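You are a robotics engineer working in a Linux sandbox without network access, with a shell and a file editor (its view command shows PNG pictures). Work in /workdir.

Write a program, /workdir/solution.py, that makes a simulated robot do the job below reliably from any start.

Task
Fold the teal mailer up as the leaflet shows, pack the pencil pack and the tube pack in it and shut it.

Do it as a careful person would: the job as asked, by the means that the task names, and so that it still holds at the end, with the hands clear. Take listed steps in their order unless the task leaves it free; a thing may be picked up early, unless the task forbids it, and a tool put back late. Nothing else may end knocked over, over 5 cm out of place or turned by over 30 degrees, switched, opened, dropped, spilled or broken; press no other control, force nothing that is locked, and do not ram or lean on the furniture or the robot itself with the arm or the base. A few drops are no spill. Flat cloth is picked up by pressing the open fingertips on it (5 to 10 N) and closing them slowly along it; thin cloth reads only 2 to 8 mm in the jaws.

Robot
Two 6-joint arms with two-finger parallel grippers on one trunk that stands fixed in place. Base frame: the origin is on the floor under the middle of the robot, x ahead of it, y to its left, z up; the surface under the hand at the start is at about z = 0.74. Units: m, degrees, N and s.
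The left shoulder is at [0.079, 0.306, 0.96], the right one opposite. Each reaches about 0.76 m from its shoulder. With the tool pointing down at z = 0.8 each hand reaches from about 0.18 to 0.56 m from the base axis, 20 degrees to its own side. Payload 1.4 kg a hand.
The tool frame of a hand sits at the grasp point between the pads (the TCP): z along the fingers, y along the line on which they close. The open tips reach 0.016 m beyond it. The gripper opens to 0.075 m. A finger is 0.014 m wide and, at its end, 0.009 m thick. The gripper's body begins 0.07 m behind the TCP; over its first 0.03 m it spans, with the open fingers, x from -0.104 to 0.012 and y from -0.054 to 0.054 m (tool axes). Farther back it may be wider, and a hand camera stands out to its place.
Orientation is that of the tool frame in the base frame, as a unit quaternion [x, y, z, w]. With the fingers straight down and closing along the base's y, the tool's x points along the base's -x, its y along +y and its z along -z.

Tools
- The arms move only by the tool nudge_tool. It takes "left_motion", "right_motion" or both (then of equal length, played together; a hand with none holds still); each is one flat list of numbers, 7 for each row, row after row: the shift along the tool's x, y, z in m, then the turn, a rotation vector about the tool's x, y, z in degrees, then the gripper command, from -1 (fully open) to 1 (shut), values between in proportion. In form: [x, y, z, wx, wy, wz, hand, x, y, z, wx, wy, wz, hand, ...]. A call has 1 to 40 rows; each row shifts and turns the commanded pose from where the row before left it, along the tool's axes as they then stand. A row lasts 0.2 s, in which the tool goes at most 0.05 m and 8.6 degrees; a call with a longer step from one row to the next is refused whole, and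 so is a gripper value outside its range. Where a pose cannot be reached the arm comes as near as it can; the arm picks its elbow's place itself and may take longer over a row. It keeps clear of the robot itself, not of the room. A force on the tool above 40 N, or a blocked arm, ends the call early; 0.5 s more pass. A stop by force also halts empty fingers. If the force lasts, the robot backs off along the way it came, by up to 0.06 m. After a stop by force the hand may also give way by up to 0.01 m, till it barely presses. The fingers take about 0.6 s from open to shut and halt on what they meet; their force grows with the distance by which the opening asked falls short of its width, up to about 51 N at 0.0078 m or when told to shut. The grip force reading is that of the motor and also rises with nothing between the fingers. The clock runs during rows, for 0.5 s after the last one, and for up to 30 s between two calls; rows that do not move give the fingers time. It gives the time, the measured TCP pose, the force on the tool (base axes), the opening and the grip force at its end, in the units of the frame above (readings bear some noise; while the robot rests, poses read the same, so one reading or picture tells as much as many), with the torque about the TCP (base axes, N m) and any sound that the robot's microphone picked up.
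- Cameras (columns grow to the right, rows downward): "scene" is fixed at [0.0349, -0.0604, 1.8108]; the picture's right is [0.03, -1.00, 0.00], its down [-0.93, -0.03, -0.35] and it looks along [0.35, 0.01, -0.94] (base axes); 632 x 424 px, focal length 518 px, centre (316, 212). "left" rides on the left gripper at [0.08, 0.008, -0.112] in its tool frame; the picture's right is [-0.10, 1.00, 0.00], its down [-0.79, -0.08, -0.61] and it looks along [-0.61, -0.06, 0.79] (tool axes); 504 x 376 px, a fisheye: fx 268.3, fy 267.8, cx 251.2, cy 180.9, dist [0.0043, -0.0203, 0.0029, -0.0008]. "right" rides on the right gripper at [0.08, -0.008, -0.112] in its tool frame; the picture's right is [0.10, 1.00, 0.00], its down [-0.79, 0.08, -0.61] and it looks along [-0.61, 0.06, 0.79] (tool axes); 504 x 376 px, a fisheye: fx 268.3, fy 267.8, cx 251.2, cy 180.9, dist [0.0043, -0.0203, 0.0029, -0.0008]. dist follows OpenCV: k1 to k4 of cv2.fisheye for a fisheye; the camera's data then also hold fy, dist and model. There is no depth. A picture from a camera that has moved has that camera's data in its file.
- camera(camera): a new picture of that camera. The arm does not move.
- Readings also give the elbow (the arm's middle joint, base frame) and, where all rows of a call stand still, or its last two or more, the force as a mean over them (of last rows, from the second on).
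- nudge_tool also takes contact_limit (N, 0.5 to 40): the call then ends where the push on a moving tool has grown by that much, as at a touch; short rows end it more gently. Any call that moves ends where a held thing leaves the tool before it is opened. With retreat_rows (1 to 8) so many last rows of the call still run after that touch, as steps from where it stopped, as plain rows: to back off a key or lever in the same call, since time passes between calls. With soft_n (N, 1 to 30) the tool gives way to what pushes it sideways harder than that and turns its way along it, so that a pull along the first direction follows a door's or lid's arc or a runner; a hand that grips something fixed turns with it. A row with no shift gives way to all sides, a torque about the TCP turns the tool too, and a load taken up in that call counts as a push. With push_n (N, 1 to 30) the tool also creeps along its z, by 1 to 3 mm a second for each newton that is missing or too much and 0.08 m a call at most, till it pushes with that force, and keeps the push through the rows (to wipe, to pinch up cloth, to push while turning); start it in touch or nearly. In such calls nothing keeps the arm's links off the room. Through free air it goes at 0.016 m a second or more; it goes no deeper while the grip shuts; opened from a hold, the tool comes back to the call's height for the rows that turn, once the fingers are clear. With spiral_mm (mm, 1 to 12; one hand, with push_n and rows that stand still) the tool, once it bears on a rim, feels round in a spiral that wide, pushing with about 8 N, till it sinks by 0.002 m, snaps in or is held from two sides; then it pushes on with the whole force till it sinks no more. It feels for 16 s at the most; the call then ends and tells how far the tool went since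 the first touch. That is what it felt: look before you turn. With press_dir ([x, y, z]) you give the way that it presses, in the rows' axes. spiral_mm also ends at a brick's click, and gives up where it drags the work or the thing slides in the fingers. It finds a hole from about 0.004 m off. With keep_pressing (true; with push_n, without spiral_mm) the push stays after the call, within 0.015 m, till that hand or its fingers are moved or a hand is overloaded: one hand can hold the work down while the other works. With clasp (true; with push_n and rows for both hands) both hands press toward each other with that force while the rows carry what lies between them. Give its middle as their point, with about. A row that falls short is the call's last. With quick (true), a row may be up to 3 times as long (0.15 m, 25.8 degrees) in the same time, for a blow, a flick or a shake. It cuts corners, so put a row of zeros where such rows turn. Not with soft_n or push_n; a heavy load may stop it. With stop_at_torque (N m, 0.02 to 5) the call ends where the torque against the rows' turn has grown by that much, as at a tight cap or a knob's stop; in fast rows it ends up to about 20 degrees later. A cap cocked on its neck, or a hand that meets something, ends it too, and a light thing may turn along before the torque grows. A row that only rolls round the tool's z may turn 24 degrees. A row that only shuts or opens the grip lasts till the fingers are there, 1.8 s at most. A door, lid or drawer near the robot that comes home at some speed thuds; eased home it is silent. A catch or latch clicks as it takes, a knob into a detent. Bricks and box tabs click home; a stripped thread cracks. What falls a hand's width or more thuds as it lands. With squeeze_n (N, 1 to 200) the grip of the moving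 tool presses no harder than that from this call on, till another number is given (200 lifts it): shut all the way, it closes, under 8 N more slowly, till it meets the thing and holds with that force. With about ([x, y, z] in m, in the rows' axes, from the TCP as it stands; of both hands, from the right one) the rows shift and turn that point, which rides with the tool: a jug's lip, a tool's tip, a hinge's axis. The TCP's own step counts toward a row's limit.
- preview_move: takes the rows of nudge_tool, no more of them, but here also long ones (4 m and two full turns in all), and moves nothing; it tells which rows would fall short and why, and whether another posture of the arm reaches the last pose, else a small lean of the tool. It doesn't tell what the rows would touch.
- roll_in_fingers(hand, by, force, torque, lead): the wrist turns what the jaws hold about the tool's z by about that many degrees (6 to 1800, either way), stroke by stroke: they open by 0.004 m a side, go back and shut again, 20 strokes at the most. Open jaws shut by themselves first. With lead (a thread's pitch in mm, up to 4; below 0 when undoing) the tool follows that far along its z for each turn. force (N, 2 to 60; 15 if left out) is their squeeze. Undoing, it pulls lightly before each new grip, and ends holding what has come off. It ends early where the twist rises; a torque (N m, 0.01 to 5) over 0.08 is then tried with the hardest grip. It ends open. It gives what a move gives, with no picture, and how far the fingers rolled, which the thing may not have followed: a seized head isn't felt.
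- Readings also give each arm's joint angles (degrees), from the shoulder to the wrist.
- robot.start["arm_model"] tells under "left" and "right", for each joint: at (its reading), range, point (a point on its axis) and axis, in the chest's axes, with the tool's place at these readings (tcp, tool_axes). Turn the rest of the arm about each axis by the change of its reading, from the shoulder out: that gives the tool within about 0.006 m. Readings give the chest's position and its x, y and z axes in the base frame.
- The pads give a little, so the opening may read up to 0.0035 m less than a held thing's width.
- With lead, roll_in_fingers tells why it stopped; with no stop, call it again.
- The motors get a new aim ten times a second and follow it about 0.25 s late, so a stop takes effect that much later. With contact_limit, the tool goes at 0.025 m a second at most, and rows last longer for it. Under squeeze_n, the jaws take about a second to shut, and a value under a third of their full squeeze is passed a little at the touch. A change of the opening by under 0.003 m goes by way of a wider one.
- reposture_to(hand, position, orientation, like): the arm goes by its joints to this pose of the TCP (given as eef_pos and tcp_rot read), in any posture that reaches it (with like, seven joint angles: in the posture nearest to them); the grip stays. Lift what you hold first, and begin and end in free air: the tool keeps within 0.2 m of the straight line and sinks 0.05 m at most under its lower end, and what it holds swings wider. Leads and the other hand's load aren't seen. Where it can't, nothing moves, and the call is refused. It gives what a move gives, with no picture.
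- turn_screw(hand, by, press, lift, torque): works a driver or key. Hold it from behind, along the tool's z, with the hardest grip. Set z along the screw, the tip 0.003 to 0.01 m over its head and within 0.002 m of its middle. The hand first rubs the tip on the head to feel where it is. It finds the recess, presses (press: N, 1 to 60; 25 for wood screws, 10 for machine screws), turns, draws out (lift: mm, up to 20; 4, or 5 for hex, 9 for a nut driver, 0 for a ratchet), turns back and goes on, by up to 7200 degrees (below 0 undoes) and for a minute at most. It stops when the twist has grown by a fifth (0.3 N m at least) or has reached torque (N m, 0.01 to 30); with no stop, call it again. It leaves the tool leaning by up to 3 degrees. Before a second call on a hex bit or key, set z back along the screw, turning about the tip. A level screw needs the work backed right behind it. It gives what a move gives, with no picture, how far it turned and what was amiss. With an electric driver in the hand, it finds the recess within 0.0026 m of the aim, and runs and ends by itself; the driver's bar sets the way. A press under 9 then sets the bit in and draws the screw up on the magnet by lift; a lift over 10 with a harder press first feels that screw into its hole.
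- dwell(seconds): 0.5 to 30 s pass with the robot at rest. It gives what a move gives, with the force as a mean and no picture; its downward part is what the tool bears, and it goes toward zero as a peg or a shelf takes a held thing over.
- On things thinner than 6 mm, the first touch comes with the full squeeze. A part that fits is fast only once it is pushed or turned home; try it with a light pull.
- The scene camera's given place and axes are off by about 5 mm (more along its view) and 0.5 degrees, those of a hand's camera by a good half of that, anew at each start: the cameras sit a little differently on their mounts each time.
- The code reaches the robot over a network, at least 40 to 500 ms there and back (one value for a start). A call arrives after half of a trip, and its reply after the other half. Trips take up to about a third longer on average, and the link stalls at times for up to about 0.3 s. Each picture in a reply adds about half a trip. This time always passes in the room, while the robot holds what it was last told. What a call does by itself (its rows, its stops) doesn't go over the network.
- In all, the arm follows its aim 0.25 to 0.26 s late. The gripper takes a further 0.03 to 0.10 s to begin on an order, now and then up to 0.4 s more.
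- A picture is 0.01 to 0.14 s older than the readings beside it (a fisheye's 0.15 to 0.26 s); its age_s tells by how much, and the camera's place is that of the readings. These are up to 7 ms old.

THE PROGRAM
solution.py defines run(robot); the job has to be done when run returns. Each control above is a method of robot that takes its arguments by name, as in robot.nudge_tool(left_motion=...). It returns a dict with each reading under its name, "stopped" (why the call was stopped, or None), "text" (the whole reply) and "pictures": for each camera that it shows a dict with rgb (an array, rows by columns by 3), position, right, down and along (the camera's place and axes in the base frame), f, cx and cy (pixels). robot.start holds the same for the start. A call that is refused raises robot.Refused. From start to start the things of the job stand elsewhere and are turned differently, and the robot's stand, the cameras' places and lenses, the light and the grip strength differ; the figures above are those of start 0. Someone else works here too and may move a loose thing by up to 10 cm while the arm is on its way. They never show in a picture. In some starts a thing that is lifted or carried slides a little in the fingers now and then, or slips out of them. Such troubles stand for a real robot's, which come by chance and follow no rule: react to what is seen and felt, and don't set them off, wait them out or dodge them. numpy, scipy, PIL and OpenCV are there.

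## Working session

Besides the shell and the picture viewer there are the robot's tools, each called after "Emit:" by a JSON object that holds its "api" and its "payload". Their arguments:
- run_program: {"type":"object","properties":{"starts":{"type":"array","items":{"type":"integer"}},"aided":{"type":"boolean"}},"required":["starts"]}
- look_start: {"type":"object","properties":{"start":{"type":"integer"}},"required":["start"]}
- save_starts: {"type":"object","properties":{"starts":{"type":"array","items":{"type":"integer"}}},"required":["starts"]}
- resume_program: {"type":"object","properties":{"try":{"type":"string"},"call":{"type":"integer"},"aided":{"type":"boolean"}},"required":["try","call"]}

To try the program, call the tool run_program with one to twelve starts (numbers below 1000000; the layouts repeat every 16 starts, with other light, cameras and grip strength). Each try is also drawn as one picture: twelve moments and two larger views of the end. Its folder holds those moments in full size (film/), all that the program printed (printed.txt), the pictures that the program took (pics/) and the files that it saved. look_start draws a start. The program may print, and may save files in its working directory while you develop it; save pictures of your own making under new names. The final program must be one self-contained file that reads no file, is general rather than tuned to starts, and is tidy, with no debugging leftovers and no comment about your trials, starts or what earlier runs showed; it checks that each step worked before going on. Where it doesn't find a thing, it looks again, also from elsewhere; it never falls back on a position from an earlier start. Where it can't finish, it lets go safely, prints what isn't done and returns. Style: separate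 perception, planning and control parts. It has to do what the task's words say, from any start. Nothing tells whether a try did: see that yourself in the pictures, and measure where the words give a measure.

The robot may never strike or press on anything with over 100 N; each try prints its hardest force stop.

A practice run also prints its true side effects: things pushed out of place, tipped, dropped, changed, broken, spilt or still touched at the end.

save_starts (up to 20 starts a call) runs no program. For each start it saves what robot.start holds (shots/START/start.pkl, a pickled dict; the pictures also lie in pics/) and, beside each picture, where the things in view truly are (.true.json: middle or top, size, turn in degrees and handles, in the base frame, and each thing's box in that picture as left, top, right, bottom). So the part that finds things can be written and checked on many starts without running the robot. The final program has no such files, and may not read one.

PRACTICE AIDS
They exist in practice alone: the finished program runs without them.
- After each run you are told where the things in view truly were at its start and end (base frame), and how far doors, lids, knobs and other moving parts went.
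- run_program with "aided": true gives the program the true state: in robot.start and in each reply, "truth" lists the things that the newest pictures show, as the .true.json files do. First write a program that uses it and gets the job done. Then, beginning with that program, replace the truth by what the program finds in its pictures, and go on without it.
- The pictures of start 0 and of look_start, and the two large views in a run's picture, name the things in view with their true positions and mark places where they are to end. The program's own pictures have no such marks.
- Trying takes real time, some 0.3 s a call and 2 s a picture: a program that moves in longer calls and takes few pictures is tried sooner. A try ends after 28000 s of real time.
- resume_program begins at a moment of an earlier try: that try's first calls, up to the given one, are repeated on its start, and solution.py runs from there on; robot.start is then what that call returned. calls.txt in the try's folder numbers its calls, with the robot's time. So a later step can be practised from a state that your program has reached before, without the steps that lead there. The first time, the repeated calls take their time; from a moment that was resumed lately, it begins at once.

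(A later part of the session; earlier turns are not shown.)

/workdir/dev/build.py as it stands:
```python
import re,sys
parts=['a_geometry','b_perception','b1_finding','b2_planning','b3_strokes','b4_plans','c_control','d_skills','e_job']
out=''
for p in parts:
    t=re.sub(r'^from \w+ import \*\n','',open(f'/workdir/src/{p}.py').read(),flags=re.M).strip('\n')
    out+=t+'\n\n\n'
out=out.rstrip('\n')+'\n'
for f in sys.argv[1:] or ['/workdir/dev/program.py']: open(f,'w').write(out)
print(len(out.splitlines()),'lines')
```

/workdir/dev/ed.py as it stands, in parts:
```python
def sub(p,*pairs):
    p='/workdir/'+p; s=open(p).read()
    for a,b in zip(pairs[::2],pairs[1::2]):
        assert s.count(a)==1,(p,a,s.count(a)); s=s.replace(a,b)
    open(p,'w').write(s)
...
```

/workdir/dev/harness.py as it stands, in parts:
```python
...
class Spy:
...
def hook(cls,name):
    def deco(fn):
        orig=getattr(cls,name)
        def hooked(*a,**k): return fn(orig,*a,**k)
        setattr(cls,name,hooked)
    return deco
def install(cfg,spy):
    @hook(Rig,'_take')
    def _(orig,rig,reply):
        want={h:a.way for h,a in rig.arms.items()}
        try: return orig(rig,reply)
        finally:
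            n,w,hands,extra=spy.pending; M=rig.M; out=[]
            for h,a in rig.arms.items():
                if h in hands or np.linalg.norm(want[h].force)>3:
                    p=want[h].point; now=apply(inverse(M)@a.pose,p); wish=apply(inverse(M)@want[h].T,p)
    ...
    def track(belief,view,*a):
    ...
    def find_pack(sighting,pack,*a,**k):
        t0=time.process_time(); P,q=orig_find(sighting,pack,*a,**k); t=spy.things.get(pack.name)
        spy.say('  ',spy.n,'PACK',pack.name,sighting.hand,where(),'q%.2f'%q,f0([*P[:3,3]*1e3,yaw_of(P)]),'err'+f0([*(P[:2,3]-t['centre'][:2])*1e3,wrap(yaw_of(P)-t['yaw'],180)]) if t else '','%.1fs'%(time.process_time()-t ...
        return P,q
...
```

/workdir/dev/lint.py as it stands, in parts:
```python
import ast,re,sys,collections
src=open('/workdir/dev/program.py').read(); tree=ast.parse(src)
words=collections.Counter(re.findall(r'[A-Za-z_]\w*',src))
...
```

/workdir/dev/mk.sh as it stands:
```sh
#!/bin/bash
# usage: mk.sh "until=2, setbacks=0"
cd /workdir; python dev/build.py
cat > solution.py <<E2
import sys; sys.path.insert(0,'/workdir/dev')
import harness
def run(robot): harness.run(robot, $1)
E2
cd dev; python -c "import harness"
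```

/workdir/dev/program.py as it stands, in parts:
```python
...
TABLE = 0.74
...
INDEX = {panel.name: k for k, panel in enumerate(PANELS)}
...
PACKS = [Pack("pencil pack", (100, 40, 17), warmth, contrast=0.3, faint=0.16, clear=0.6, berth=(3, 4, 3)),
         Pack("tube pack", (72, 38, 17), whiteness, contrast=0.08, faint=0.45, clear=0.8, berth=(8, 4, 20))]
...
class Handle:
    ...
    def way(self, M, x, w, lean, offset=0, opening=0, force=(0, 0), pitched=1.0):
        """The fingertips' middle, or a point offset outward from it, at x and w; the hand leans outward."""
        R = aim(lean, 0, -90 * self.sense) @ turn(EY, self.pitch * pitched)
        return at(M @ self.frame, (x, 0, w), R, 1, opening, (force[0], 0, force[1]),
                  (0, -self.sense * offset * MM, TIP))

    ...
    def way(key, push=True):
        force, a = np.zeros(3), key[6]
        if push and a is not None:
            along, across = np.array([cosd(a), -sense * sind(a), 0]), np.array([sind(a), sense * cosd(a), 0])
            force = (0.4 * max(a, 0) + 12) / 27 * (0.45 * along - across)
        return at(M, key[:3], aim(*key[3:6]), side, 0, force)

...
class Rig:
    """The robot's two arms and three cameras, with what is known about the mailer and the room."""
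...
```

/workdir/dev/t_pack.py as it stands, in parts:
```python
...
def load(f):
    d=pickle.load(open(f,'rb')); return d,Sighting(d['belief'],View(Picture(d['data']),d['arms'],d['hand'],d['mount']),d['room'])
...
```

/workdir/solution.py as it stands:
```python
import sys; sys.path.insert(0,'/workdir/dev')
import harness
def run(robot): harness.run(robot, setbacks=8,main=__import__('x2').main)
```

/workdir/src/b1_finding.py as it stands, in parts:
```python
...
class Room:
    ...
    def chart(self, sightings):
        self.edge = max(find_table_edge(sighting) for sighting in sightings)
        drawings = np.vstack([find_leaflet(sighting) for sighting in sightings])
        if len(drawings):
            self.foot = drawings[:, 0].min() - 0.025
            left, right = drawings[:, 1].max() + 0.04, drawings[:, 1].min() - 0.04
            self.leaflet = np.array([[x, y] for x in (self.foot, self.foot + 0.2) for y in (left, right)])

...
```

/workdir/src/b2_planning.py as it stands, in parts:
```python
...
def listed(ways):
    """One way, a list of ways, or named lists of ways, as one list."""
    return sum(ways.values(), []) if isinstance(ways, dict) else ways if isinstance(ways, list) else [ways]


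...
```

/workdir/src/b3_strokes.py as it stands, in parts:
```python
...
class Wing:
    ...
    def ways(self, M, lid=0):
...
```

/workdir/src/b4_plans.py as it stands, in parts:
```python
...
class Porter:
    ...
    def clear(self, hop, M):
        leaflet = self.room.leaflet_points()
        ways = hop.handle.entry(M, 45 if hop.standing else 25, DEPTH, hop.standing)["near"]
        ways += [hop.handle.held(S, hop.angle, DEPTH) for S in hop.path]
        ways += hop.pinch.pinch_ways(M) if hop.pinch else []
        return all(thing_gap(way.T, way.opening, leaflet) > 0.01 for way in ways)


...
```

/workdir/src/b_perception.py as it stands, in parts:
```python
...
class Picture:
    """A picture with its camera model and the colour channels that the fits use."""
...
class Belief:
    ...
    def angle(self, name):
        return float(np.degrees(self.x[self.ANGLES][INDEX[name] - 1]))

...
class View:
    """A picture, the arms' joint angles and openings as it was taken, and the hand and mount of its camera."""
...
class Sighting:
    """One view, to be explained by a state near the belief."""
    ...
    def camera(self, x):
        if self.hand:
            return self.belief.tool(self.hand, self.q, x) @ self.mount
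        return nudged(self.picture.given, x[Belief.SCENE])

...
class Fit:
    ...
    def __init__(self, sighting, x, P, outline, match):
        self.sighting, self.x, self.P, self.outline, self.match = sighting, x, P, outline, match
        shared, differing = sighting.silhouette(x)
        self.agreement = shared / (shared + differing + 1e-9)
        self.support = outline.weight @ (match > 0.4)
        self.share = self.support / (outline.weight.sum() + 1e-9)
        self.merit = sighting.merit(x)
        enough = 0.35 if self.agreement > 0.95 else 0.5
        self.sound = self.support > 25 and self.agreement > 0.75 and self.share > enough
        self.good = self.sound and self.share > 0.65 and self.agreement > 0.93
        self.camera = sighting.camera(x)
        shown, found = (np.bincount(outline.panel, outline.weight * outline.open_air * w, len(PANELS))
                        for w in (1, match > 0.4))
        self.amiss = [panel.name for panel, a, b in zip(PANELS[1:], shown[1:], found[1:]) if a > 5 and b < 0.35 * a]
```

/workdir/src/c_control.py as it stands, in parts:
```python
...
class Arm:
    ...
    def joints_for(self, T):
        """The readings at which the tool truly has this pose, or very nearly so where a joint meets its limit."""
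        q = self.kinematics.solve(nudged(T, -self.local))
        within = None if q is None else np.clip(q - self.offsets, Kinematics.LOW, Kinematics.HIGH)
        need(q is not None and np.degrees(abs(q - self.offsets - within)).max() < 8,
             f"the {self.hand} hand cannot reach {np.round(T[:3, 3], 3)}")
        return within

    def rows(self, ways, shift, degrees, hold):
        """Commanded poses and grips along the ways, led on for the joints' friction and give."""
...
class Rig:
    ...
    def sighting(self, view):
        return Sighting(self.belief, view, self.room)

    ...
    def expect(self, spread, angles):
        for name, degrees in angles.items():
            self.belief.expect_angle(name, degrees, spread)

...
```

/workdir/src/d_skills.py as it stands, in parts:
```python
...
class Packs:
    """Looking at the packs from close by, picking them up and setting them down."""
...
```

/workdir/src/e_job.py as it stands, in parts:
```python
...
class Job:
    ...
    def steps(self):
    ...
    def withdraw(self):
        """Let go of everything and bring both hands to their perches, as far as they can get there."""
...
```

```bash
cd /workdir && python - <<'E'
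import sys; sys.path.insert(0,'/workdir/dev')
from ed import *
sub('src/b_perception.py','self.sighting, self.x, self.P, self.outline, self.match = sighting, x, P, outline, match','self.sighting, self.x, self.P = sighting, x, P','        self.camera = sighting.camera(x)\n','')
sub('dev/harness.py',"def install(cfg,spy):\n","""@hook(Fit,'__init__')
def _(orig,f,s,x,P,o,m): orig(f,s,x,P,o,m); f.outline,f.match=o,m
def install(cfg,spy):
""")
E
grep -n "\.camera\b" dev/t_*.py dev/harness.py | grep -i "fit\.\|f\.camera" ; python dev/build.py && python dev/lint.py; sed -n 1,25p dev/t_plan.py | cut -c1-200; sed -n 1,20p dev/t_carry.py | cut -c1-200
```

```text
dev/harness.py:106:        spy.say('  ',view.n,'LOOK',view.camera,where(),'good' if fit.good else 'sound' if fit.sound else 'BAD','n%.0f s%.2f a%.2f'%(fit.support,fit.share,fit.agreement),'loc'+f0(fit.x[40:43]*1e3),err,fit.amiss or '','%.1fs'%dt)
2698 lines
unused local move_together numbers 1729
unused local move_together numbers 1732
{120: 0, 125: 0, 130: 0, 135: 0, 140: 0}
import sys,time; sys.path.insert(0,'/workdir/src')
from b4_plans import *
LAY={0:(.343,-.154,-101,.24,.67),1:(.432,.087,-90,.30,.72),2:(.414,0,67,.20,.60),3:(.352,0,-92,.25,.66),4:(.532,-.037,60,.25,.70),5:(.521,-.236,157,.31,.71),6:(.419,-.023,-88,.24,.66),7:(.317,.066,-13
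PK={0:((.491,.234,89),(.56,-.453,-72)),1:((.622,.324,5),(.609,-.161,160)),2:((.414,.299,69),(.459,-.219,69)),3:((.392,.351,69),(.495,-.21,126)),4:((.551,.3,153),(.566,-.289,9)),5:((.375,.171,87),(.605
fm=lambda M:'(%.2f %.2f %.0f)'%(M[0,3],M[1,3],yaw_of(M))
fh=lambda h:'-' if h is None else '%s %s s%d a%d p%d'%(h.name,h.hand[0],h.sense,h.along,h.pitch)
def setup(k):
    x,y,yaw,edge,foot=LAY[k]; room=Room(); room.edge,room.foot=edge,foot; room.leaflet=np.array([[a,b] for a in (foot,foot+.2) for b in (y+.3,y-.3)])
    room.packs={p:table_pose(*P) for p,P in zip(PACKS,PK[k])}; b=Belief(); b.expect_place(table_pose(x,y,yaw),.001,1); return room,b
if __name__=='__main__':
  for k in map(int,sys.argv[1:]):
    room,b=setup(k); S=[Stations(room,s) for s in (1,-1)]; t=time.time(); print(k,fm(b.place()))
    try:
      for n in range(4):
        M=b.place(); hop,goal=Porter(b,room).plan(M,[s.front for s in S]); S=[s for s in S if s.front is goal]
        print('   pinch',fh(hop.pinch),'| hold',fh(hop.handle),hop.standing,hop.angle,'->',fm(hop.path[-1]),'m%.0f'%hop.margin,'t%.0f'%(time.time()-t))
        area=working_area(M,hop.path,S[0],room)
        for p,P in list(room.packs.items()):
            if distance_to(area,p,P)<.025:
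                pl=parking_places(p,P,area,room); pts=np.vstack([b.points(),room.points(p)]); tr=plan_transfer(p,P,pl,pts,.07) or plan_transfer(p,P,pl,pts,.07,True)
                print('      park',p.name,'%.0f'%(distance_to(area,p,P)*1e3),tr and (tr.hand,fm(tr.place),round(tr.margin)))
                if tr: room.packs[p]=table_pose(*tr.place[:2,3],yaw_of(tr.place))
        b.expect_place(hop.path[-1],.001,1); b.expect_angle(hop.handle.name,rest_angle(hop.angle),1)
        if hop.handle.name=='front' and apart(hop.path[-1],goal)[0]<.015 and apart(hop.path[-1],goal)[1]<3: break
    except Setback as e: print('   FAIL',e)
import sys; sys.path.insert(0,'/workdir/dev')
from harness import *
raw=open('/workdir/runs/078_start11/step5.pkl','rb').read()
rng=np.random.default_rng(int(sys.argv[1])); log=[]
def move_together(rig,ways,shift=.04,degrees=8,hold=0,**o):
    for h,w in ways.items():
        a=rig.arms[h]; w=w if isinstance(w,list) else [w]; rows=a.rows(w,shift,degrees,hold); a.told=rows[-1][0]
        a.q=a.joints_for(a.way.T); a.width=max(a.way.opening,.038)
        if a.way.opening==0: log.append((len(rows),max(T[2,3] for T,_ in rows),min(trunk_gap(T) for T,_ in rows)))
Rig.move_together=move_together; Rig.look=lambda r,h:True
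Packs.spot=lambda s,pack,hand,e,r=0:e
for n in range(int(sys.argv[2])):
    job=pickle.loads(raw)['job']; rig=job.rig; room=rig.room; room.hints={}; room.edge=.16; pack=PACKS[n%2]; log.clear()
    while True:
        x,y=rng.uniform(.21,.66),rng.uniform(-.6,.6); P=table_pose(x,y,rng.uniform(0,360)); d=np.hypot(x-.079,abs(y)-.306)
        if d<.58 and (d>.5 or x<.28 or rng.random()<.3) and distance_to(rig.belief.points()[:,:2],pack,P)>.03 and abs(y)>.15: break
    room.packs={pack:P}; t0=time.time(); parks=[]; job.park=lambda *a,f=job.park:(parks.append(1),f(*a))
    try: job.put_in(pack); res='ok'
    except Setback as e: res='FAIL '+str(e)
    top=max([l[1] for l in log],default=0); gap=min([l[2] for l in log],default=0)
```

```bash
cd /workdir && cat > dev/t_smoke.py <<'E'
"""runs every step with a perfect mock robot, to catch coding slips"""
import sys; sys.path.insert(0,'/workdir/dev')
from harness import *
run_=sys.argv[1]
def move_together(rig,ways,shift=.04,degrees=8,hold=0,**o):
    for h,w in ways.items():
        a=rig.arms[h]; rows=a.rows(listed(w),shift,degrees,hold); a.told=rows[-1][0]
        a.q=a.joints_for(a.way.T); a.width=max(a.way.opening,W[0])
        if sys._getframe(2).f_code.co_name=='seat': rig.clicks+=1
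W=[.002]; fails=[]
class F: good=sound=True
Rig.move_together=move_together; Rig.look=lambda r,h:F
Rig.choose=lambda r,h,*g:r.expect(2,g[0])
Packs.spot=lambda s,pack,hand,e,r=0:e
Packs.holds=lambda *a:True
def need(c,m):
    if not c: fails.append(m)
pg.need=need
@hook(Sides,'turn_ears')
def _(orig,s,side):
    look=Rig.look; Rig.look=lambda r,h:(r.expect(2,{k:90 for k in INDEX if 'ear' in k and r.belief.angle(k)>60}),F)[1]
    orig(s,side); Rig.look=look
@hook(Flaps,'tip_up')
def _(orig,s,h,M): orig(s,h,M); s.rig.expect(3,{h.name:45})
for k in range(1,8):
    job=pickle.load(open(f'/workdir/runs/{run_}/step{k}.pkl','rb'))['job']; fails.clear(); t=time.time()
    job.steps()[k][1](); job.withdraw(); print(k,fails,'%.0fs'%(time.time()-t))
d=pickle.load(open(f'/workdir/runs/{run_}/views/'+sorted(f for f in os.listdir(f'/workdir/runs/{run_}/views') if f.endswith('pkl'))[1],'rb'))
v=View(Picture(d['data']),d['arms'],d['hand'],d['mount']); b=pickle.load(open(f'/workdir/runs/{run_}/step1.pkl','rb'))['job'].rig
s=Sighting(b.belief,v,b.room); print(track(b.belief,v,b.room,b.random).good,[find_pack(s,p,b.room)[1] for p in PACKS],find_pack(s,PACKS[0],b.room,TABLE,np.array([.4,.3,.74]))[1]); b.room.chart([s]); print(b.room.foot)
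E
python dev/t_smoke.py 085_start49
```

```text
1 [] 23s
2 [] 1s
3 ['the side wall is not doubled up in the jaws'] 2s
4 ['the side wall is not doubled up in the jaws'] 2s
5 [] 1s
6 [] 1s
7 [] 3s
True [0.047541502863168716, 0.3513370454311371] 0.045867424458265305
0.729
```

```bash
cd /workdir && dev/mk.sh "setbacks=8" && cp -r src old/src_086
```

```text
2698 lines
```

Emit:
{"api": "run_program", "payload": {"starts": [52,66,71,78,79,80,81,83,85,86,88,90], "aided": true}}

```text
start 52: the program ran to its end; ended at 794 s after 303 calls; force stops 0; side effects: none; picture: runs/086_start52/film.png
truly, at the start (base frame, m): teal mailer middle [0.532, -0.037, 0.741], turned 60.0 degrees; pencil pack middle [0.551, 0.3, 0.748], turned 153.0 degrees; teal mailer inside top [0.528, -0.036, 0.743], turned 60.0 degrees; tube pack middle [0.566, -0.289, 0.748], turned 9.0 degrees; teal mailer left inner wall middle [0.441, -0.195, 0.741], turned to -0.0 degrees (shut 90.0, open 0.0); teal mailer left wall top middle [0.457, -0.167, 0.741], turned to -0.0 degrees (shut 90.0, open 0.0); teal mailer right lid wing middle [0.442, 0.127, 0.741], turned to 0.0 degrees (shut 90.0, open 0.0); teal mailer tuck flap middle [0.328, 0.079, 0.741], turned to -0.0 degrees (shut 90.0, open 0.0); teal mailer left outer wall middle [0.473, -0.139, 0.741], turned to -0.0 degrees (shut 90.0, open 0.0)
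truly, at the end (base frame, m): teal mailer middle [0.397, 0.037, 0.741], turned -85.0 degrees; pencil pack middle [0.396, 0.033, 0.751], turned 95.0 degrees; teal mailer inside top [0.401, 0.037, 0.743], turned -85.0 degrees; tube pack middle [0.396, 0.027, 0.768], turned 94.0 degrees; teal mailer left wall top middle [0.39, 0.122, 0.799], turned to 94.8 degrees (shut 90.0, open 0.0); teal mailer left outer wall middle [0.39, 0.125, 0.771], turned to 89.5 degrees (shut 90.0, open 0.0); teal mailer left inner wall middle [0.391, 0.118, 0.771], turned to 84.5 degrees (shut 90.0, open 0.0); teal mailer left lid wing middle [0.392, 0.109, 0.777], turned to 103.3 degrees (shut 90.0, open 0.0); teal mailer right wall top middle [0.404, -0.048, 0.8], turned to 88.2 degrees (shut 90.0, open 0.0); teal mailer right outer wall middle [0.404, -0.051, 0.771], turned to 89.5 degrees (shut 90.0, open 0.0); teal mailer right inner wall middle [0.404, -0.044, 0.772], turned to 91.1 degrees (shut 90.0, open 0.0); teal mailer lid middle [0.397, 0.037, 0.798], turned to 90.6 degrees (shut 90.0, open 0.0); teal mailer tuck flap middle [0.348, 0.033, 0.771], turned to 89.0 degrees (shut 90.0, open 0.0); teal mailer front wall middle [0.345, 0.033, 0.77], turned to 89.1 degrees (shut 90.0, open 0.0); teal mailer back wall middle [0.448, 0.041, 0.771], turned to 91.3 degrees (shut 90.0, open 0.0)
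truly, parts that move: teal mailer left inner wall turns from 90 (shut) to 0 (open) degrees: -0 at the start, -0 to 99.3 on the way, 84.5 at the end; teal mailer left wall top turns from 90 (shut) to 0 (open) degrees: -0 at the start, -0.1 to 99 on the way, 94.8 at the end; teal mailer right lid wing turns from 90 (shut) to 0 (open) degrees: 0 at the start, -0.3 to 172 on the way, 96 at the end; teal mailer tuck flap turns from 90 (shut) to 0 (open) degrees: -0 at the start, -0.4 to 124.2 on the way, 89 at the end; teal mailer left outer wall turns from 90 (shut) to 0 (open) degrees: -0 at the start, -0 to 90.5 on the way, 89.5 at the end; teal mailer left back ear turns from 90 (shut) to 0 (open) degrees: 0 at the start, -78.8 to 170.9 on the way, 89.5 at the end; teal mailer left lid wing turns from 90 (shut) to 0 (open) degrees: 0 at the start, 0 to 172 on the way, 103.3 at the end; teal mailer lid turns from 90 (shut) to 0 (open) degrees: -0 at the start, -79.5 to 90.6 on the way, 90.6 at the end
call 34 bend:2<release [470 -73 61] lid=2 tuck=59 pen[551 300 748 153 0] tub[566 -289 748 9 0]
Setback while trying to stand the front wall: the left hand fell short: row 1 (row 1: the arm would meet the robot's body; short by 0.006 m and 1.0 degrees)
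END 0@0 1@4 2@94 3@120 4@172 5@221 6@234 7@248 n 303 t794 wall1503 [397 37 -85] back=91* be+=90* be-=90 front=89* fe+=89 fe-=89 in+=91 in-=84 lid=91 out+=90 out-=90 top+=88 top-=95 tuck=89* wing+=96 wing-=103 pen[4 -1 11 -0 0]in tub[10 -2 28 -1 0]in

start 66: the program ran to its end; ended at 936 s after 316 calls; force stops 0; side effects: none; picture: runs/086_start66/film.png
truly, at the start (base frame, m): teal mailer middle [0.414, -0.002, 0.741], turned 67.0 degrees; pencil pack middle [0.414, 0.299, 0.748], turned 69.0 degrees; teal mailer inside top [0.411, -0.001, 0.743], turned 67.0 degrees; tube pack middle [0.459, -0.219, 0.748], turned 69.0 degrees; teal mailer left inner wall middle [0.345, -0.17, 0.741], turned to -0.0 degrees (shut 90.0, open 0.0); teal mailer left wall top middle [0.357, -0.141, 0.741], turned to -0.0 degrees (shut 90.0, open 0.0); teal mailer right lid wing middle [0.304, 0.149, 0.741], turned to 0.0 degrees (shut 90.0, open 0.0); teal mailer left outer wall middle [0.369, -0.111, 0.741], turned to -0.0 degrees (shut 90.0, open 0.0); teal mailer right back ear middle [0.383, 0.127, 0.741], turned to 0.0 degrees (shut 90.0, open 0.0); teal mailer left front ear middle [0.446, -0.132, 0.741], turned to -0.0 degrees (shut 90.0, open 0.0); teal mailer left back ear middle [0.3, -0.071, 0.741], turned to 0.0 degrees (shut 90.0, open 0.0); teal mailer right wall top middle [0.472, 0.136, 0.741], turned to -0.0 degrees (shut 90.0, open 0.0); teal mailer right inner wall middle [0.484, 0.165, 0.741], turned to -0.0 degrees (shut 90.0, open 0.0); teal mailer right outer wall middle [0.459, 0.106, 0.741], turned to -0.0 degrees (shut 90.0, open 0.0); teal mailer lid middle [0.267, 0.059, 0.741], turned to -0.0 degrees (shut 90.0, open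 0.0); teal mailer back wall middle [0.34, 0.028, 0.741], turned to -0.0 degrees (shut 90.0, open 0.0)
truly, at the end (base frame, m): teal mailer middle [0.391, 0.045, 0.741], turned -85.0 degrees; pencil pack middle [0.392, 0.043, 0.751], turned -85.0 degrees; teal mailer inside top [0.395, 0.045, 0.743], turned -85.0 degrees; tube pack middle [0.392, 0.041, 0.768], turned 95.0 degrees; teal mailer left wall top middle [0.383, 0.129, 0.799], turned to 90.5 degrees (shut 90.0, open 0.0); teal mailer left outer wall middle [0.383, 0.133, 0.771], turned to 89.5 degrees (shut 90.0, open 0.0); teal mailer left lid wing middle [0.385, 0.116, 0.778], turned to 103.3 degrees (shut 90.0, open 0.0); teal mailer lid middle [0.391, 0.045, 0.799], turned to 89.7 degrees (shut 90.0, open 0.0); teal mailer right wall top middle [0.399, -0.04, 0.8], turned to 89.1 degrees (shut 90.0, open 0.0); teal mailer tuck flap middle [0.342, 0.04, 0.772], turned to 89.9 degrees (shut 90.0, open 0.0); teal mailer front wall middle [0.34, 0.04, 0.77], turned to 89.1 degrees (shut 90.0, open 0.0); teal mailer right outer wall middle [0.399, -0.044, 0.771], turned to 89.5 degrees (shut 90.0, open 0.0); teal mailer right inner wall middle [0.399, -0.036, 0.771], turned to 90.2 degrees (shut 90.0, open 0.0); teal mailer back wall middle [0.442, 0.049, 0.771], turned to 91.3 degrees (shut 90.0, open 0.0)
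truly, parts that move: teal mailer left inner wall turns from 90 (shut) to 0 (open) degrees: -0 at the start, -0.1 to 106.9 on the way, 88.8 at the end; teal mailer left wall top turns from 90 (shut) to 0 (open) degrees: -0 at the start, -0.1 to 99.4 on the way, 90.5 at the end; teal mailer right lid wing turns from 90 (shut) to 0 (open) degrees: 0 at the start, -0.1 to 172 on the way, 96.8 at the end; teal mailer left outer wall turns from 90 (shut) to 0 (open) degrees: -0 at the start, -0 to 90.5 on the way, 89.5 at the end; teal mailer right back ear turns from 90 (shut) to 0 (open) degrees: 0 at the start, -78.8 to 171.9 on the way, 89.5 at the end; teal mailer left front ear turns from 90 (shut) to 0 (open) degrees: -0 at the start, -11.7 to 170.7 on the way, 89.4 at the end; teal mailer left back ear turns from 90 (shut) to 0 (open) degrees: 0 at the start, -78.8 to 169.9 on the way, 89.5 at the end; teal mailer right wall top turns from 90 (shut) to 0 (open) degrees: -0 at the start, -0 to 99 on the way, 89.1 at the end
call 238 stow:11<put_in [368 -8 -92] back=88 be+=89 be-=89* front=88 fe+=89 fe-=89* in+=90 in-=89* lid=-41 out+=90 out-=90* top+=89 top-=90 tuck=11 pen[2 0 11 -0 0]in tub[388 -326 748 33 0]
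Setback while trying to put the tube pack in: stopped in row 11 (right hand): the held thing left the tool; the commanded pose is now the measured one
END 0@0 1@4 2@78 3@124 4@178 5@217 6@230 7@261 n 316 t935 wall1512 [391 45 -85] back=91* be+=90* be-=90 front=89 fe+=89 fe-=89 in+=90* in-=89 lid=90 out+=90 out-=90 top+=89 top-=90 tuck=90 wing+=97* wing-=103 pen[2 1 11 -0 0]in tub[4 1 28 -0 0]in

start 71: the program ran to its end; ended at 931 s after 330 calls; force stops 1, the hardest at 40 N; side effects: none; picture: runs/086_start71/film.png
truly, at the start (base frame, m): teal mailer middle [0.317, 0.065, 0.741], turned -131.0 degrees; pencil pack middle [0.396, 0.304, 0.748], turned 31.0 degrees; teal mailer inside top [0.32, 0.063, 0.743], turned -131.0 degrees; tube pack middle [0.466, -0.244, 0.748], turned 23.0 degrees; teal mailer right back ear middle [0.306, -0.067, 0.741], turned to 0.0 degrees (shut 90.0, open 0.0); teal mailer right lid wing middle [0.373, -0.114, 0.741], turned to 0.0 degrees (shut 90.0, open 0.0); teal mailer right outer wall middle [0.24, -0.023, 0.741], turned to -0.0 degrees (shut 90.0, open 0.0); teal mailer right wall top middle [0.219, -0.047, 0.741], turned to -0.0 degrees (shut 90.0, open 0.0); teal mailer left front ear middle [0.329, 0.198, 0.741], turned to -0.0 degrees (shut 90.0, open 0.0); teal mailer back wall middle [0.378, 0.012, 0.741], turned to -0.0 degrees (shut 90.0, open 0.0); teal mailer right inner wall middle [0.198, -0.071, 0.741], turned to -0.0 degrees (shut 90.0, open 0.0); teal mailer lid middle [0.437, -0.04, 0.741], turned to -0.0 degrees (shut 90.0, open 0.0); teal mailer left outer wall middle [0.395, 0.154, 0.741], turned to -0.0 degrees (shut 90.0, open 0.0); teal mailer left wall top middle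 [0.416, 0.178, 0.741], turned to -0.0 degrees (shut 90.0, open 0.0); teal mailer left inner wall middle [0.437, 0.202, 0.741], turned to -0.0 degrees (shut 90.0, open 0.0); teal mailer front wall middle [0.257, 0.118, 0.741], turned to 0.0 degrees (shut 90.0, open 0.0)
truly, at the end (base frame, m): teal mailer middle [0.362, 0.038, 0.741], turned -83.0 degrees; pencil pack middle [0.362, 0.039, 0.751], turned -83.0 degrees; teal mailer inside top [0.366, 0.038, 0.743], turned -83.0 degrees; tube pack middle [0.361, 0.027, 0.768], turned 97.0 degrees; teal mailer left wall top middle [0.351, 0.122, 0.799], turned to 93.1 degrees (shut 90.0, open 0.0); teal mailer left outer wall middle [0.351, 0.125, 0.771], turned to 89.5 degrees (shut 90.0, open 0.0); teal mailer left inner wall middle [0.352, 0.118, 0.771], turned to 86.2 degrees (shut 90.0, open 0.0); teal mailer left lid wing middle [0.354, 0.109, 0.777], turned to 103.3 degrees (shut 90.0, open 0.0); teal mailer right wall top middle [0.372, -0.047, 0.8], turned to 81.3 degrees (shut 90.0, open 0.0); teal mailer right outer wall middle [0.373, -0.05, 0.771], turned to 89.6 degrees (shut 90.0, open 0.0); teal mailer right inner wall middle [0.372, -0.043, 0.772], turned to 97.9 degrees (shut 90.0, open 0.0); teal mailer lid middle [0.362, 0.038, 0.797], turned to 91.2 degrees (shut 90.0, open 0.0); teal mailer front wall middle [0.31, 0.031, 0.77], turned to 89.1 degrees (shut 90.0, open 0.0); teal mailer tuck flap middle [0.313, 0.032, 0.77], turned to 88.4 degrees (shut 90.0, open 0.0); teal mailer back wall middle [0.412, 0.044, 0.771], turned to 91.3 degrees (shut 90.0, open 0.0)
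truly, parts that move: teal mailer right back ear turns from 90 (shut) to 0 (open) degrees: 0 at the start, -78.8 to 170.8 on the way, 89.5 at the end; teal mailer right lid wing turns from 90 (shut) to 0 (open) degrees: 0 at the start, -0.2 to 172 on the way, 96.9 at the end; teal mailer right outer wall turns from 90 (shut) to 0 (open) degrees: -0 at the start, -0 to 90.4 on the way, 89.6 at the end; teal mailer right wall top turns from 90 (shut) to 0 (open) degrees: -0 at the start, -0.1 to 99.1 on the way, 81.3 at the end; teal mailer left front ear turns from 90 (shut) to 0 (open) degrees: -0 at the start, -11.1 to 171.7 on the way, 89.4 at the end; teal mailer back wall turns from 90 (shut) to 0 (open) degrees: -0 at the start, -0 to 163.4 on the way, 91.3 at the end; teal mailer right inner wall turns from 90 (shut) to 0 (open) degrees: -0 at the start, -0.1 to 110.9 on the way, 97.9 at the end; teal mailer lid turns from 90 (shut) to 0 (open) degrees: -0 at the start, -79.6 to 91.4 on the way, 91.2 at the end
call 100 clamp:12<crease_back [369 -33 180] front=60 fe+=-4 fe-=-4 tuck=50 pen[406 367 748 0 0] tub[492 -409 748 45 0]
Setback while trying to stand the back wall: stopped in row 4 (left hand): the force on the tool passed its limit at 40 N (the readings are from after the stop); the commanded pose is now the measured one
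END 0@0 1@4 2@69 3@133 4@185 5@247 6@261 7@275 n 330 t931 wall1584 [362 38 -83] back=91* be+=90* be-=90 front=89* fe+=89 fe-=89 in+=98 in-=86 lid=91 out+=90 out-=90 top+=81 top-=93 tuck=88* wing+=97 wing-=103 pen[-1 0 11 -0 0]in tub[11 -2 28 -0 0]in

start 78: the program ran to its end; ended at 971 s after 352 calls; force stops 0; side effects: none; picture: runs/086_start78/film.png
truly, at the start (base frame, m): teal mailer middle [0.467, -0.059, 0.741], turned 139.0 degrees; pencil pack middle [0.339, 0.201, 0.748], turned -173.0 degrees; teal mailer inside top [0.464, -0.063, 0.743], turned 139.0 degrees; tube pack middle [0.526, -0.356, 0.748], turned 163.0 degrees; teal mailer right inner wall middle [0.329, 0.058, 0.741], turned to -0.0 degrees (shut 90.0, open 0.0); teal mailer right wall top middle [0.353, 0.038, 0.741], turned to -0.0 degrees (shut 90.0, open 0.0); teal mailer right outer wall middle [0.377, 0.017, 0.741], turned to -0.0 degrees (shut 90.0, open 0.0); teal mailer right front ear middle [0.436, 0.07, 0.741], turned to -0.0 degrees (shut 90.0, open 0.0); teal mailer right back ear middle [0.334, -0.05, 0.741], turned to 0.0 degrees (shut 90.0, open 0.0); teal mailer right lid wing middle [0.288, -0.117, 0.741], turned to 0.0 degrees (shut 90.0, open 0.0); teal mailer front wall middle [0.519, 0.001, 0.741], turned to 0.0 degrees (shut 90.0, open 0.0); teal mailer back wall middle [0.414, -0.121, 0.741], turned to -0.0 degrees (shut 90.0, open 0.0); teal mailer lid middle [0.363, -0.181, 0.741], turned to -0.0 degrees (shut 90.0, open 0.0); teal mailer left front ear middle [0.6, -0.069, 0.741], turned to -0.0 degrees (shut 90.0, open 0.0); teal mailer tuck flap middle [0.314, -0.238, 0.741], turned to -0.0 degrees (shut 90.0, open 0.0);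 teal mailer left outer wall middle [0.556, -0.136, 0.741], turned to -0.0 degrees (shut 90.0, open 0.0)
truly, at the end (base frame, m): teal mailer middle [0.397, 0.047, 0.741], turned -82.0 degrees; pencil pack middle [0.393, 0.042, 0.751], turned 98.0 degrees; teal mailer inside top [0.401, 0.048, 0.743], turned -82.0 degrees; tube pack middle [0.392, 0.038, 0.768], turned -83.0 degrees; teal mailer left wall top middle [0.384, 0.132, 0.8], turned to 88.6 degrees (shut 90.0, open 0.0); teal mailer left outer wall middle [0.384, 0.135, 0.771], turned to 89.5 degrees (shut 90.0, open 0.0); teal mailer left inner wall middle [0.385, 0.128, 0.771], turned to 90.7 degrees (shut 90.0, open 0.0); teal mailer left lid wing middle [0.386, 0.119, 0.779], turned to 103.3 degrees (shut 90.0, open 0.0); teal mailer right wall top middle [0.409, -0.037, 0.8], turned to 89.9 degrees (shut 90.0, open 0.0); teal mailer lid middle [0.397, 0.047, 0.799], turned to 89.0 degrees (shut 90.0, open 0.0); teal mailer right outer wall middle [0.41, -0.04, 0.771], turned to 89.5 degrees (shut 90.0, open 0.0); teal mailer tuck flap middle [0.348, 0.04, 0.773], turned to 90.6 degrees (shut 90.0, open 0.0); teal mailer right inner wall middle [0.409, -0.033, 0.771], turned to 89.4 degrees (shut 90.0, open 0.0); teal mailer front wall middle [0.345, 0.04, 0.77], turned to 89.1 degrees (shut 90.0, open 0.0); teal mailer right lid wing middle [0.408, -0.027, 0.778], turned to 96.0 degrees (shut 90.0, open 0.0); teal mailer back wall middle [0.447, 0.055, 0.771], turned to 91.3 degrees (shut 90.0, open 0.0)
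truly, parts that move: teal mailer right inner wall turns from 90 (shut) to 0 (open) degrees: -0 at the start, -0 to 109.7 on the way, 89.4 at the end; teal mailer right wall top turns from 90 (shut) to 0 (open) degrees: -0 at the start, -0 to 92.9 on the way, 89.9 at the end; teal mailer right outer wall turns from 90 (shut) to 0 (open) degrees: -0 at the start, -0 to 90.5 on the way, 89.5 at the end; teal mailer right front ear turns from 90 (shut) to 0 (open) degrees: -0 at the start, -10.8 to 172 on the way, 89.4 at the end; teal mailer right back ear turns from 90 (shut) to 0 (open) degrees: 0 at the start, -78.8 to 170.3 on the way, 89.5 at the end; teal mailer right lid wing turns from 90 (shut) to 0 (open) degrees: 0 at the start, -0.2 to 172 on the way, 96 at the end; teal mailer front wall turns from 90 (shut) to 0 (open) degrees: 0 at the start, 0 to 143.2 on the way, 89.1 at the end; teal mailer back wall turns from 90 (shut) to 0 (open) degrees: -0 at the start, -0.2 to 163.2 on the way, 91.3 at the end
call 10 take:29<set_aside [467 -59 139]  pen[348 268 748 -159 0] tub[526 -356 748 163 0]
Setback while trying to stand the front wall: the pencil pack is not in the jaws
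END 0@0 1@4 2@154 3@178 4@230 5@269 6@283 7@297 n 352 t971 wall1665 [397 47 -82] back=91* be+=90* be-=90 front=89* fe+=89 fe-=89 in+=89 in-=91 lid=89 out+=90 out-=90 top+=90 top-=89 tuck=91 wing+=96* wing-=103 pen[4 -5 11 -0 0]in tub[8 -6 28 -1 0]in

start 79: the program ran to its end; ended at 838 s after 329 calls; force stops 0; side effects: none; picture: runs/086_start79/film.png
truly, at the start (base frame, m): teal mailer middle [0.437, -0.029, 0.741], turned 108.0 degrees; pencil pack middle [0.243, 0.261, 0.748], turned 123.0 degrees; teal mailer inside top [0.433, -0.03, 0.743], turned 108.0 degrees; tube pack middle [0.362, -0.258, 0.748], turned 140.0 degrees; teal mailer left back ear middle [0.395, -0.155, 0.741], turned to 0.0 degrees (shut 90.0, open 0.0); teal mailer left lid wing middle [0.315, -0.171, 0.741], turned to 0.0 degrees (shut 90.0, open 0.0); teal mailer right inner wall middle [0.381, 0.144, 0.741], turned to -0.0 degrees (shut 90.0, open 0.0); teal mailer right back ear middle [0.328, 0.049, 0.741], turned to 0.0 degrees (shut 90.0, open 0.0); teal mailer right wall top middle [0.39, 0.114, 0.741], turned to -0.0 degrees (shut 90.0, open 0.0); teal mailer right outer wall middle [0.4, 0.083, 0.741], turned to -0.0 degrees (shut 90.0, open 0.0); teal mailer left wall top middle [0.483, -0.171, 0.741], turned to -0.0 degrees (shut 90.0, open 0.0); teal mailer left outer wall middle [0.473, -0.14, 0.741], turned to -0.0 degrees (shut 90.0, open 0.0); teal mailer left inner wall middle [0.493, -0.201, 0.741], turned to -0.0 degrees (shut 90.0, open 0.0); teal mailer right lid wing middle [0.255, 0.015, 0.741], turned to 0.0 degrees (shut 90.0, open 0.0); teal mailer back wall middle [0.36, -0.054, 0.741], turned to -0.0 degrees (shut 90.0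, open 0.0); teal mailer lid middle [0.285, -0.078, 0.741], turned to -0.0 degrees (shut 90.0, open 0.0)
truly, at the end (base frame, m): teal mailer middle [0.401, 0.038, 0.741], turned -82.0 degrees; pencil pack middle [0.401, 0.041, 0.751], turned 98.0 degrees; teal mailer inside top [0.405, 0.039, 0.743], turned -82.0 degrees; tube pack middle [0.402, 0.033, 0.768], turned -82.0 degrees; teal mailer left wall top middle [0.39, 0.122, 0.8], turned to 90.1 degrees (shut 90.0, open 0.0); teal mailer left outer wall middle [0.39, 0.126, 0.771], turned to 89.5 degrees (shut 90.0, open 0.0); teal mailer left lid wing middle [0.392, 0.11, 0.778], turned to 103.3 degrees (shut 90.0, open 0.0); teal mailer right wall top middle [0.413, -0.046, 0.8], turned to 81.0 degrees (shut 90.0, open 0.0); teal mailer lid middle [0.402, 0.038, 0.799], turned to 89.6 degrees (shut 90.0, open 0.0); teal mailer right inner wall middle [0.412, -0.043, 0.772], turned to 98.2 degrees (shut 90.0, open 0.0); teal mailer tuck flap middle [0.353, 0.031, 0.772], turned to 90.0 degrees (shut 90.0, open 0.0); teal mailer front wall middle [0.35, 0.031, 0.77], turned to 89.1 degrees (shut 90.0, open 0.0); teal mailer back wall middle [0.452, 0.045, 0.771], turned to 91.3 degrees (shut 90.0, open 0.0)
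truly, parts that move: teal mailer left back ear turns from 90 (shut) to 0 (open) degrees: 0 at the start, -75.7 to 170.3 on the way, 89.5 at the end; teal mailer left lid wing turns from 90 (shut) to 0 (open) degrees: 0 at the start, 0 to 172 on the way, 103.3 at the end; teal mailer right inner wall turns from 90 (shut) to 0 (open) degrees: -0 at the start, -0.1 to 110.9 on the way, 98.2 at the end; teal mailer right back ear turns from 90 (shut) to 0 (open) degrees: 0 at the start, -75.7 to 172 on the way, 89.5 at the end; teal mailer right wall top turns from 90 (shut) to 0 (open) degrees: -0 at the start, -0.2 to 98.3 on the way, 81 at the end; teal mailer right outer wall turns from 90 (shut) to 0 (open) degrees: -0 at the start, -0 to 90.5 on the way, 89.6 at the end; teal mailer left wall top turns from 90 (shut) to 0 (open) degrees: -0 at the start, -0 to 98.7 on the way, 90.1 at the end; teal mailer left outer wall turns from 90 (shut) to 0 (open) degrees: -0 at the start, -0 to 90.5 on the way, 89.5 at the end
END 0@0 1@4 2@98 3@134 4@186 5@246 6@260 7@274 n 329 t838 wall1544 [401 38 -82] back=91* be+=90* be-=90 front=89* fe+=89 fe-=89 in+=98 in-=89 lid=90 out+=90 out-=90 top+=81 top-=90 tuck=90 wing+=96* wing-=103 pen[-3 0 11 -0 0]in tub[5 0 28 -0 0]in

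start 80: the program ran to its end; ended at 939 s after 371 calls; force stops 0; side effects: none; picture: runs/086_start80/film.png
truly, at the start (base frame, m): teal mailer middle [0.343, -0.154, 0.741], turned -101.0 degrees; pencil pack middle [0.491, 0.234, 0.748], turned 89.0 degrees; teal mailer inside top [0.347, -0.155, 0.743], turned -101.0 degrees; tube pack middle [0.56, -0.453, 0.748], turned -72.0 degrees; teal mailer right inner wall middle [0.307, -0.332, 0.741], turned to -0.0 degrees (shut 90.0, open 0.0); teal mailer right wall top middle [0.313, -0.301, 0.741], turned to -0.0 degrees (shut 90.0, open 0.0); teal mailer right outer wall middle [0.32, -0.269, 0.741], turned to -0.0 degrees (shut 90.0, open 0.0); teal mailer right front ear middle [0.244, -0.244, 0.741], turned to -0.0 degrees (shut 90.0, open 0.0); teal mailer right back ear middle [0.399, -0.275, 0.741], turned to 0.0 degrees (shut 90.0, open 0.0); teal mailer left inner wall middle [0.379, 0.024, 0.741], turned to -0.0 degrees (shut 90.0, open 0.0); teal mailer right lid wing middle [0.48, -0.282, 0.741], turned to 0.0 degrees (shut 90.0, open 0.0)
truly, at the end (base frame, m): teal mailer middle [0.395, 0.055, 0.741], turned -75.0 degrees; pencil pack middle [0.395, 0.057, 0.751], turned 106.0 degrees; teal mailer inside top [0.399, 0.056, 0.743], turned -75.0 degrees; tube pack middle [0.397, 0.039, 0.768], turned 104.0 degrees; teal mailer left wall top middle [0.374, 0.137, 0.8], turned to 89.2 degrees (shut 90.0, open 0.0); teal mailer left outer wall middle [0.373, 0.14, 0.771], turned to 89.5 degrees (shut 90.0, open 0.0); teal mailer left inner wall middle [0.375, 0.133, 0.771], turned to 90.1 degrees (shut 90.0, open 0.0); teal mailer left lid wing middle [0.377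, 0.124, 0.778], turned to 103.3 degrees (shut 90.0, open 0.0); teal mailer lid middle [0.395, 0.055, 0.799], turned to 89.6 degrees (shut 90.0, open 0.0); teal mailer tuck flap middle [0.348, 0.042, 0.772], turned to 90.0 degrees (shut 90.0, open 0.0); teal mailer front wall middle [0.345, 0.041, 0.77], turned to 89.1 degrees (shut 90.0, open 0.0); teal mailer right wall top middle [0.417, -0.028, 0.8], turned to 85.0 degrees (shut 90.0, open 0.0); teal mailer back wall middle [0.444, 0.068, 0.771], turned to 91.3 degrees (shut 90.0, open 0.0); teal mailer right outer wall middle [0.418, -0.031, 0.771], turned to 89.5 degrees (shut 90.0, open 0.0); teal mailer right inner wall middle [0.416, -0.024, 0.772], turned to 94.2 degrees (shut 90.0, open 0.0)
truly, parts that move: teal mailer right inner wall turns from 90 (shut) to 0 (open) degrees: -0 at the start, -0 to 99.7 on the way, 94.2 at the end; teal mailer right wall top turns from 90 (shut) to 0 (open) degrees: -0 at the start, -0.1 to 99.4 on the way, 85 at the end; teal mailer right outer wall turns from 90 (shut) to 0 (open) degrees: -0 at the start, -0 to 90.5 on the way, 89.5 at the end; teal mailer right front ear turns from 90 (shut) to 0 (open) degrees: -0 at the start, -9.2 to 171.4 on the way, 89.4 at the end; teal mailer right back ear turns from 90 (shut) to 0 (open) degrees: 0 at the start, -78.8 to 172 on the way, 89.5 at the end; teal mailer left inner wall turns from 90 (shut) to 0 (open) degrees: -0 at the start, -0 to 109.8 on the way, 90.1 at the end; teal mailer right lid wing turns from 90 (shut) to 0 (open) degrees: 0 at the start, -0.1 to 172 on the way, 96 at the end; teal mailer front wall turns from 90 (shut) to 0 (open) degrees: 0 at the start, 0 to 142.3 on the way, 89.1 at the end
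END 0@0 1@4 2@152 3@176 4@238 5@287 6@301 7@316 n 371 t939 wall1651 [395 55 -75] back=91 be+=90* be-=90 front=89 fe+=89 fe-=89 in+=94* in-=90 lid=90 out+=90* out-=90 top+=85 top-=89 tuck=90 wing+=96* wing-=103 pen[-2 1 11 1 0]in tub[16 -2 28 -1 0]in

start 81: the program ran to its end; ended at 786 s after 293 calls; force stops 0; side effects: none; picture: runs/086_start81/film.png
truly, at the start (base frame, m): teal mailer middle [0.432, 0.087, 0.741], turned -90.0 degrees; pencil pack middle [0.622, 0.324, 0.748], turned 5.0 degrees; teal mailer inside top [0.436, 0.087, 0.743], turned -90.0 degrees; tube pack middle [0.609, -0.161, 0.748], turned 160.0 degrees; teal mailer left inner wall middle [0.431, 0.268, 0.741], turned to -0.0 degrees (shut 90.0, open 0.0); teal mailer left front ear middle [0.352, 0.194, 0.741], turned to -0.0 degrees (shut 90.0, open 0.0); teal mailer left wall top middle [0.431, 0.237, 0.741], turned to -0.0 degrees (shut 90.0, open 0.0); teal mailer right inner wall middle [0.433, -0.094, 0.741], turned to -0.0 degrees (shut 90.0, open 0.0); teal mailer left outer wall middle [0.431, 0.204, 0.741], turned to -0.0 degrees (shut 90.0, open 0.0)
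truly, at the end (base frame, m): teal mailer middle [0.398, 0.056, 0.741], turned -76.0 degrees; pencil pack middle [0.396, 0.06, 0.751], turned -76.0 degrees; teal mailer inside top [0.402, 0.057, 0.743], turned -76.0 degrees; tube pack middle [0.396, 0.048, 0.768], turned -77.0 degrees; teal mailer left wall top middle [0.377, 0.139, 0.799], turned to 93.4 degrees (shut 90.0, open 0.0); teal mailer left outer wall middle [0.377, 0.142, 0.771], turned to 89.5 degrees (shut 90.0, open 0.0); teal mailer left lid wing middle [0.381, 0.126, 0.778], turned to 103.3 degrees (shut 90.0, open 0.0); teal mailer lid middle [0.398, 0.056, 0.798], turned to 90.0 degrees (shut 90.0, open 0.0); teal mailer right wall top middle [0.418, -0.027, 0.8], turned to 90.3 degrees (shut 90.0, open 0.0); teal mailer tuck flap middle [0.35, 0.044, 0.772], turned to 89.6 degrees (shut 90.0, open 0.0); teal mailer front wall middle [0.347, 0.043, 0.77], turned to 89.1 degrees (shut 90.0, open 0.0); teal mailer back wall middle [0.447, 0.068, 0.771], turned to 91.3 degrees (shut 90.0, open 0.0); teal mailer right outer wall middle [0.419, -0.03, 0.771], turned to 89.5 degrees (shut 90.0, open 0.0); teal mailer right inner wall middle [0.417, -0.023, 0.771], turned to 89.0 degrees (shut 90.0, open 0.0)
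truly, parts that move: teal mailer left inner wall turns from 90 (shut) to 0 (open) degrees: -0 at the start, -0 to 105.5 on the way, 85.9 at the end; teal mailer left front ear turns from 90 (shut) to 0 (open) degrees: -0 at the start, -9.2 to 171.6 on the way, 89.4 at the end; teal mailer left wall top turns from 90 (shut) to 0 (open) degrees: -0 at the start, -0 to 98.9 on the way, 93.4 at the end; teal mailer right inner wall turns from 90 (shut) to 0 (open) degrees: -0 at the start, -0 to 109.9 on the way, 89 at the end; teal mailer left outer wall turns from 90 (shut) to 0 (open) degrees: -0 at the start, -0 to 90.5 on the way, 89.5 at the end; teal mailer front wall turns from 90 (shut) to 0 (open) degrees: 0 at the start, 0 to 142.1 on the way, 89.1 at the end; teal mailer left back ear turns from 90 (shut) to 0 (open) degrees: 0 at the start, -76.9 to 172 on the way, 89.5 at the end; teal mailer right wall top turns from 90 (shut) to 0 (open) degrees: -0 at the start, -0 to 99 on the way, 90.3 at the end
call 160 double_up:10<roll_wall [388 3 -90] back=88 be+=-39 be-=90 front=88 fe-=90 in-=97 lid=-41* out-=90 top-=84 tuck=11* pen[622 324 748 5 0] tub[427 -453 748 -179 0]
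Setback while trying to fold the first side wall: stopped in row 5 (left hand): the held thing left the tool; the commanded pose is now the measured one
END 0@0 1@4 2@68 3@114 4@171 5@210 6@224 7@238 n 293 t786 wall1410 [398 56 -76] back=91 be+=90* be-=90 front=89 fe+=89 fe-=89 in+=89* in-=86 lid=90 out+=90* out-=90 top+=90 top-=93 tuck=90 wing+=96* wing-=103 pen[-4 -1 11 -0 0]in tub[7 -4 28 -1 0]in

start 83: the program ran to its end; ended at 829 s after 318 calls; force stops 0; side effects: none; picture: runs/086_start83/film.png
truly, at the start (base frame, m): teal mailer middle [0.352, -0.003, 0.741], turned -92.0 degrees; pencil pack middle [0.392, 0.351, 0.748], turned 69.0 degrees; teal mailer inside top [0.356, -0.003, 0.743], turned -92.0 degrees; tube pack middle [0.495, -0.21, 0.748], turned 126.0 degrees; teal mailer left inner wall middle [0.357, 0.178, 0.741], turned to -0.0 degrees (shut 90.0, open 0.0); teal mailer left wall top middle [0.357, 0.147, 0.741], turned to -0.0 degrees (shut 90.0, open 0.0); teal mailer left outer wall middle [0.356, 0.114, 0.741], turned to -0.0 degrees (shut 90.0, open 0.0); teal mailer left front ear middle [0.276, 0.106, 0.741], turned to -0.0 degrees (shut 90.0, open 0.0); teal mailer left back ear middle [0.434, 0.102, 0.741], turned to 0.0 degrees (shut 90.0, open 0.0); teal mailer left lid wing middle [0.515, 0.09, 0.741], turned to 0.0 degrees (shut 90.0, open 0.0); teal mailer front wall middle [0.272, -0.001, 0.741], turned to 0.0 degrees (shut 90.0, open 0.0); teal mailer back wall middle [0.433, -0.006, 0.741], turned to -0.0 degrees (shut 90.0, open 0.0); teal mailer lid middle [0.511, -0.008, 0.741], turned to -0.0 degrees (shut 90.0, open 0.0); teal mailer right inner wall middle [0.347, -0.184, 0.741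], turned to -0.0 degrees (shut 90.0, open 0.0); teal mailer tuck flap middle [0.587, -0.01, 0.741], turned to -0.0 degrees (shut 90.0, open 0.0); teal mailer right front ear middle [0.27, -0.108, 0.741], turned to -0.0 degrees (shut 90.0, open 0.0)
truly, at the end (base frame, m): teal mailer middle [0.409, 0.037, 0.741], turned -81.0 degrees; pencil pack middle [0.407, 0.037, 0.751], turned -81.0 degrees; teal mailer inside top [0.413, 0.037, 0.743], turned -81.0 degrees; tube pack middle [0.41, 0.025, 0.768], turned -81.0 degrees; teal mailer left wall top middle [0.396, 0.121, 0.8], turned to 82.6 degrees (shut 90.0, open 0.0); teal mailer left outer wall middle [0.395, 0.124, 0.771], turned to 89.6 degrees (shut 90.0, open 0.0); teal mailer left inner wall middle [0.396, 0.117, 0.772], turned to 96.6 degrees (shut 90.0, open 0.0); teal mailer left lid wing middle [0.399, 0.108, 0.777], turned to 103.3 degrees (shut 90.0, open 0.0); teal mailer lid middle [0.409, 0.037, 0.797], turned to 91.2 degrees (shut 90.0, open 0.0); teal mailer right wall top middle [0.422, -0.048, 0.799], turned to 93.4 degrees (shut 90.0, open 0.0); teal mailer front wall middle [0.358, 0.028, 0.77], turned to 89.1 degrees (shut 90.0, open 0.0); teal mailer tuck flap middle [0.361, 0.029, 0.77], turned to 88.4 degrees (shut 90.0, open 0.0); teal mailer right outer wall middle [0.423, -0.051, 0.771], turned to 89.5 degrees (shut 90.0, open 0.0); teal mailer right inner wall middle [0.422, -0.044, 0.771], turned to 85.8 degrees (shut 90.0, open 0.0); teal mailer back wall middle [0.459, 0.044, 0.771], turned to 91.3 degrees (shut 90.0, open 0.0)
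truly, parts that move: teal mailer left inner wall turns from 90 (shut) to 0 (open) degrees: -0 at the start, -0.1 to 109.1 on the way, 96.6 at the end; teal mailer left wall top turns from 90 (shut) to 0 (open) degrees: -0 at the start, -0.2 to 98 on the way, 82.6 at the end; teal mailer left outer wall turns from 90 (shut) to 0 (open) degrees: -0 at the start, -0 to 90.5 on the way, 89.6 at the end; teal mailer left front ear turns from 90 (shut) to 0 (open) degrees: -0 at the start, -6.6 to 172 on the way, 89.4 at the end; teal mailer left back ear turns from 90 (shut) to 0 (open) degrees: 0 at the start, -78.8 to 172 on the way, 89.5 at the end; teal mailer left lid wing turns from 90 (shut) to 0 (open) degrees: 0 at the start, 0 to 172 on the way, 103.3 at the end; teal mailer front wall turns from 90 (shut) to 0 (open) degrees: 0 at the start, -1.4 to 141.6 on the way, 89.1 at the end; teal mailer back wall turns from 90 (shut) to 0 (open) degrees: -0 at the start, -0.1 to 163.5 on the way, 91.3 at the end
END 0@0 1@4 2@98 3@134 4@196 5@235 6@249 7@263 n 318 t828 wall1510 [409 37 -81] back=91* be+=90* be-=90 front=89 fe+=89 fe-=89 in+=86* in-=97 lid=91 out+=90 out-=90 top+=93 top-=83 tuck=88 wing+=96* wing-=103 pen[-0 -2 11 -0 0]in tub[12 -1 28 -0 0]in

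start 85: the program ran to its end; ended at 779 s after 305 calls; force stops 0; side effects: none; picture: runs/086_start85/film.png
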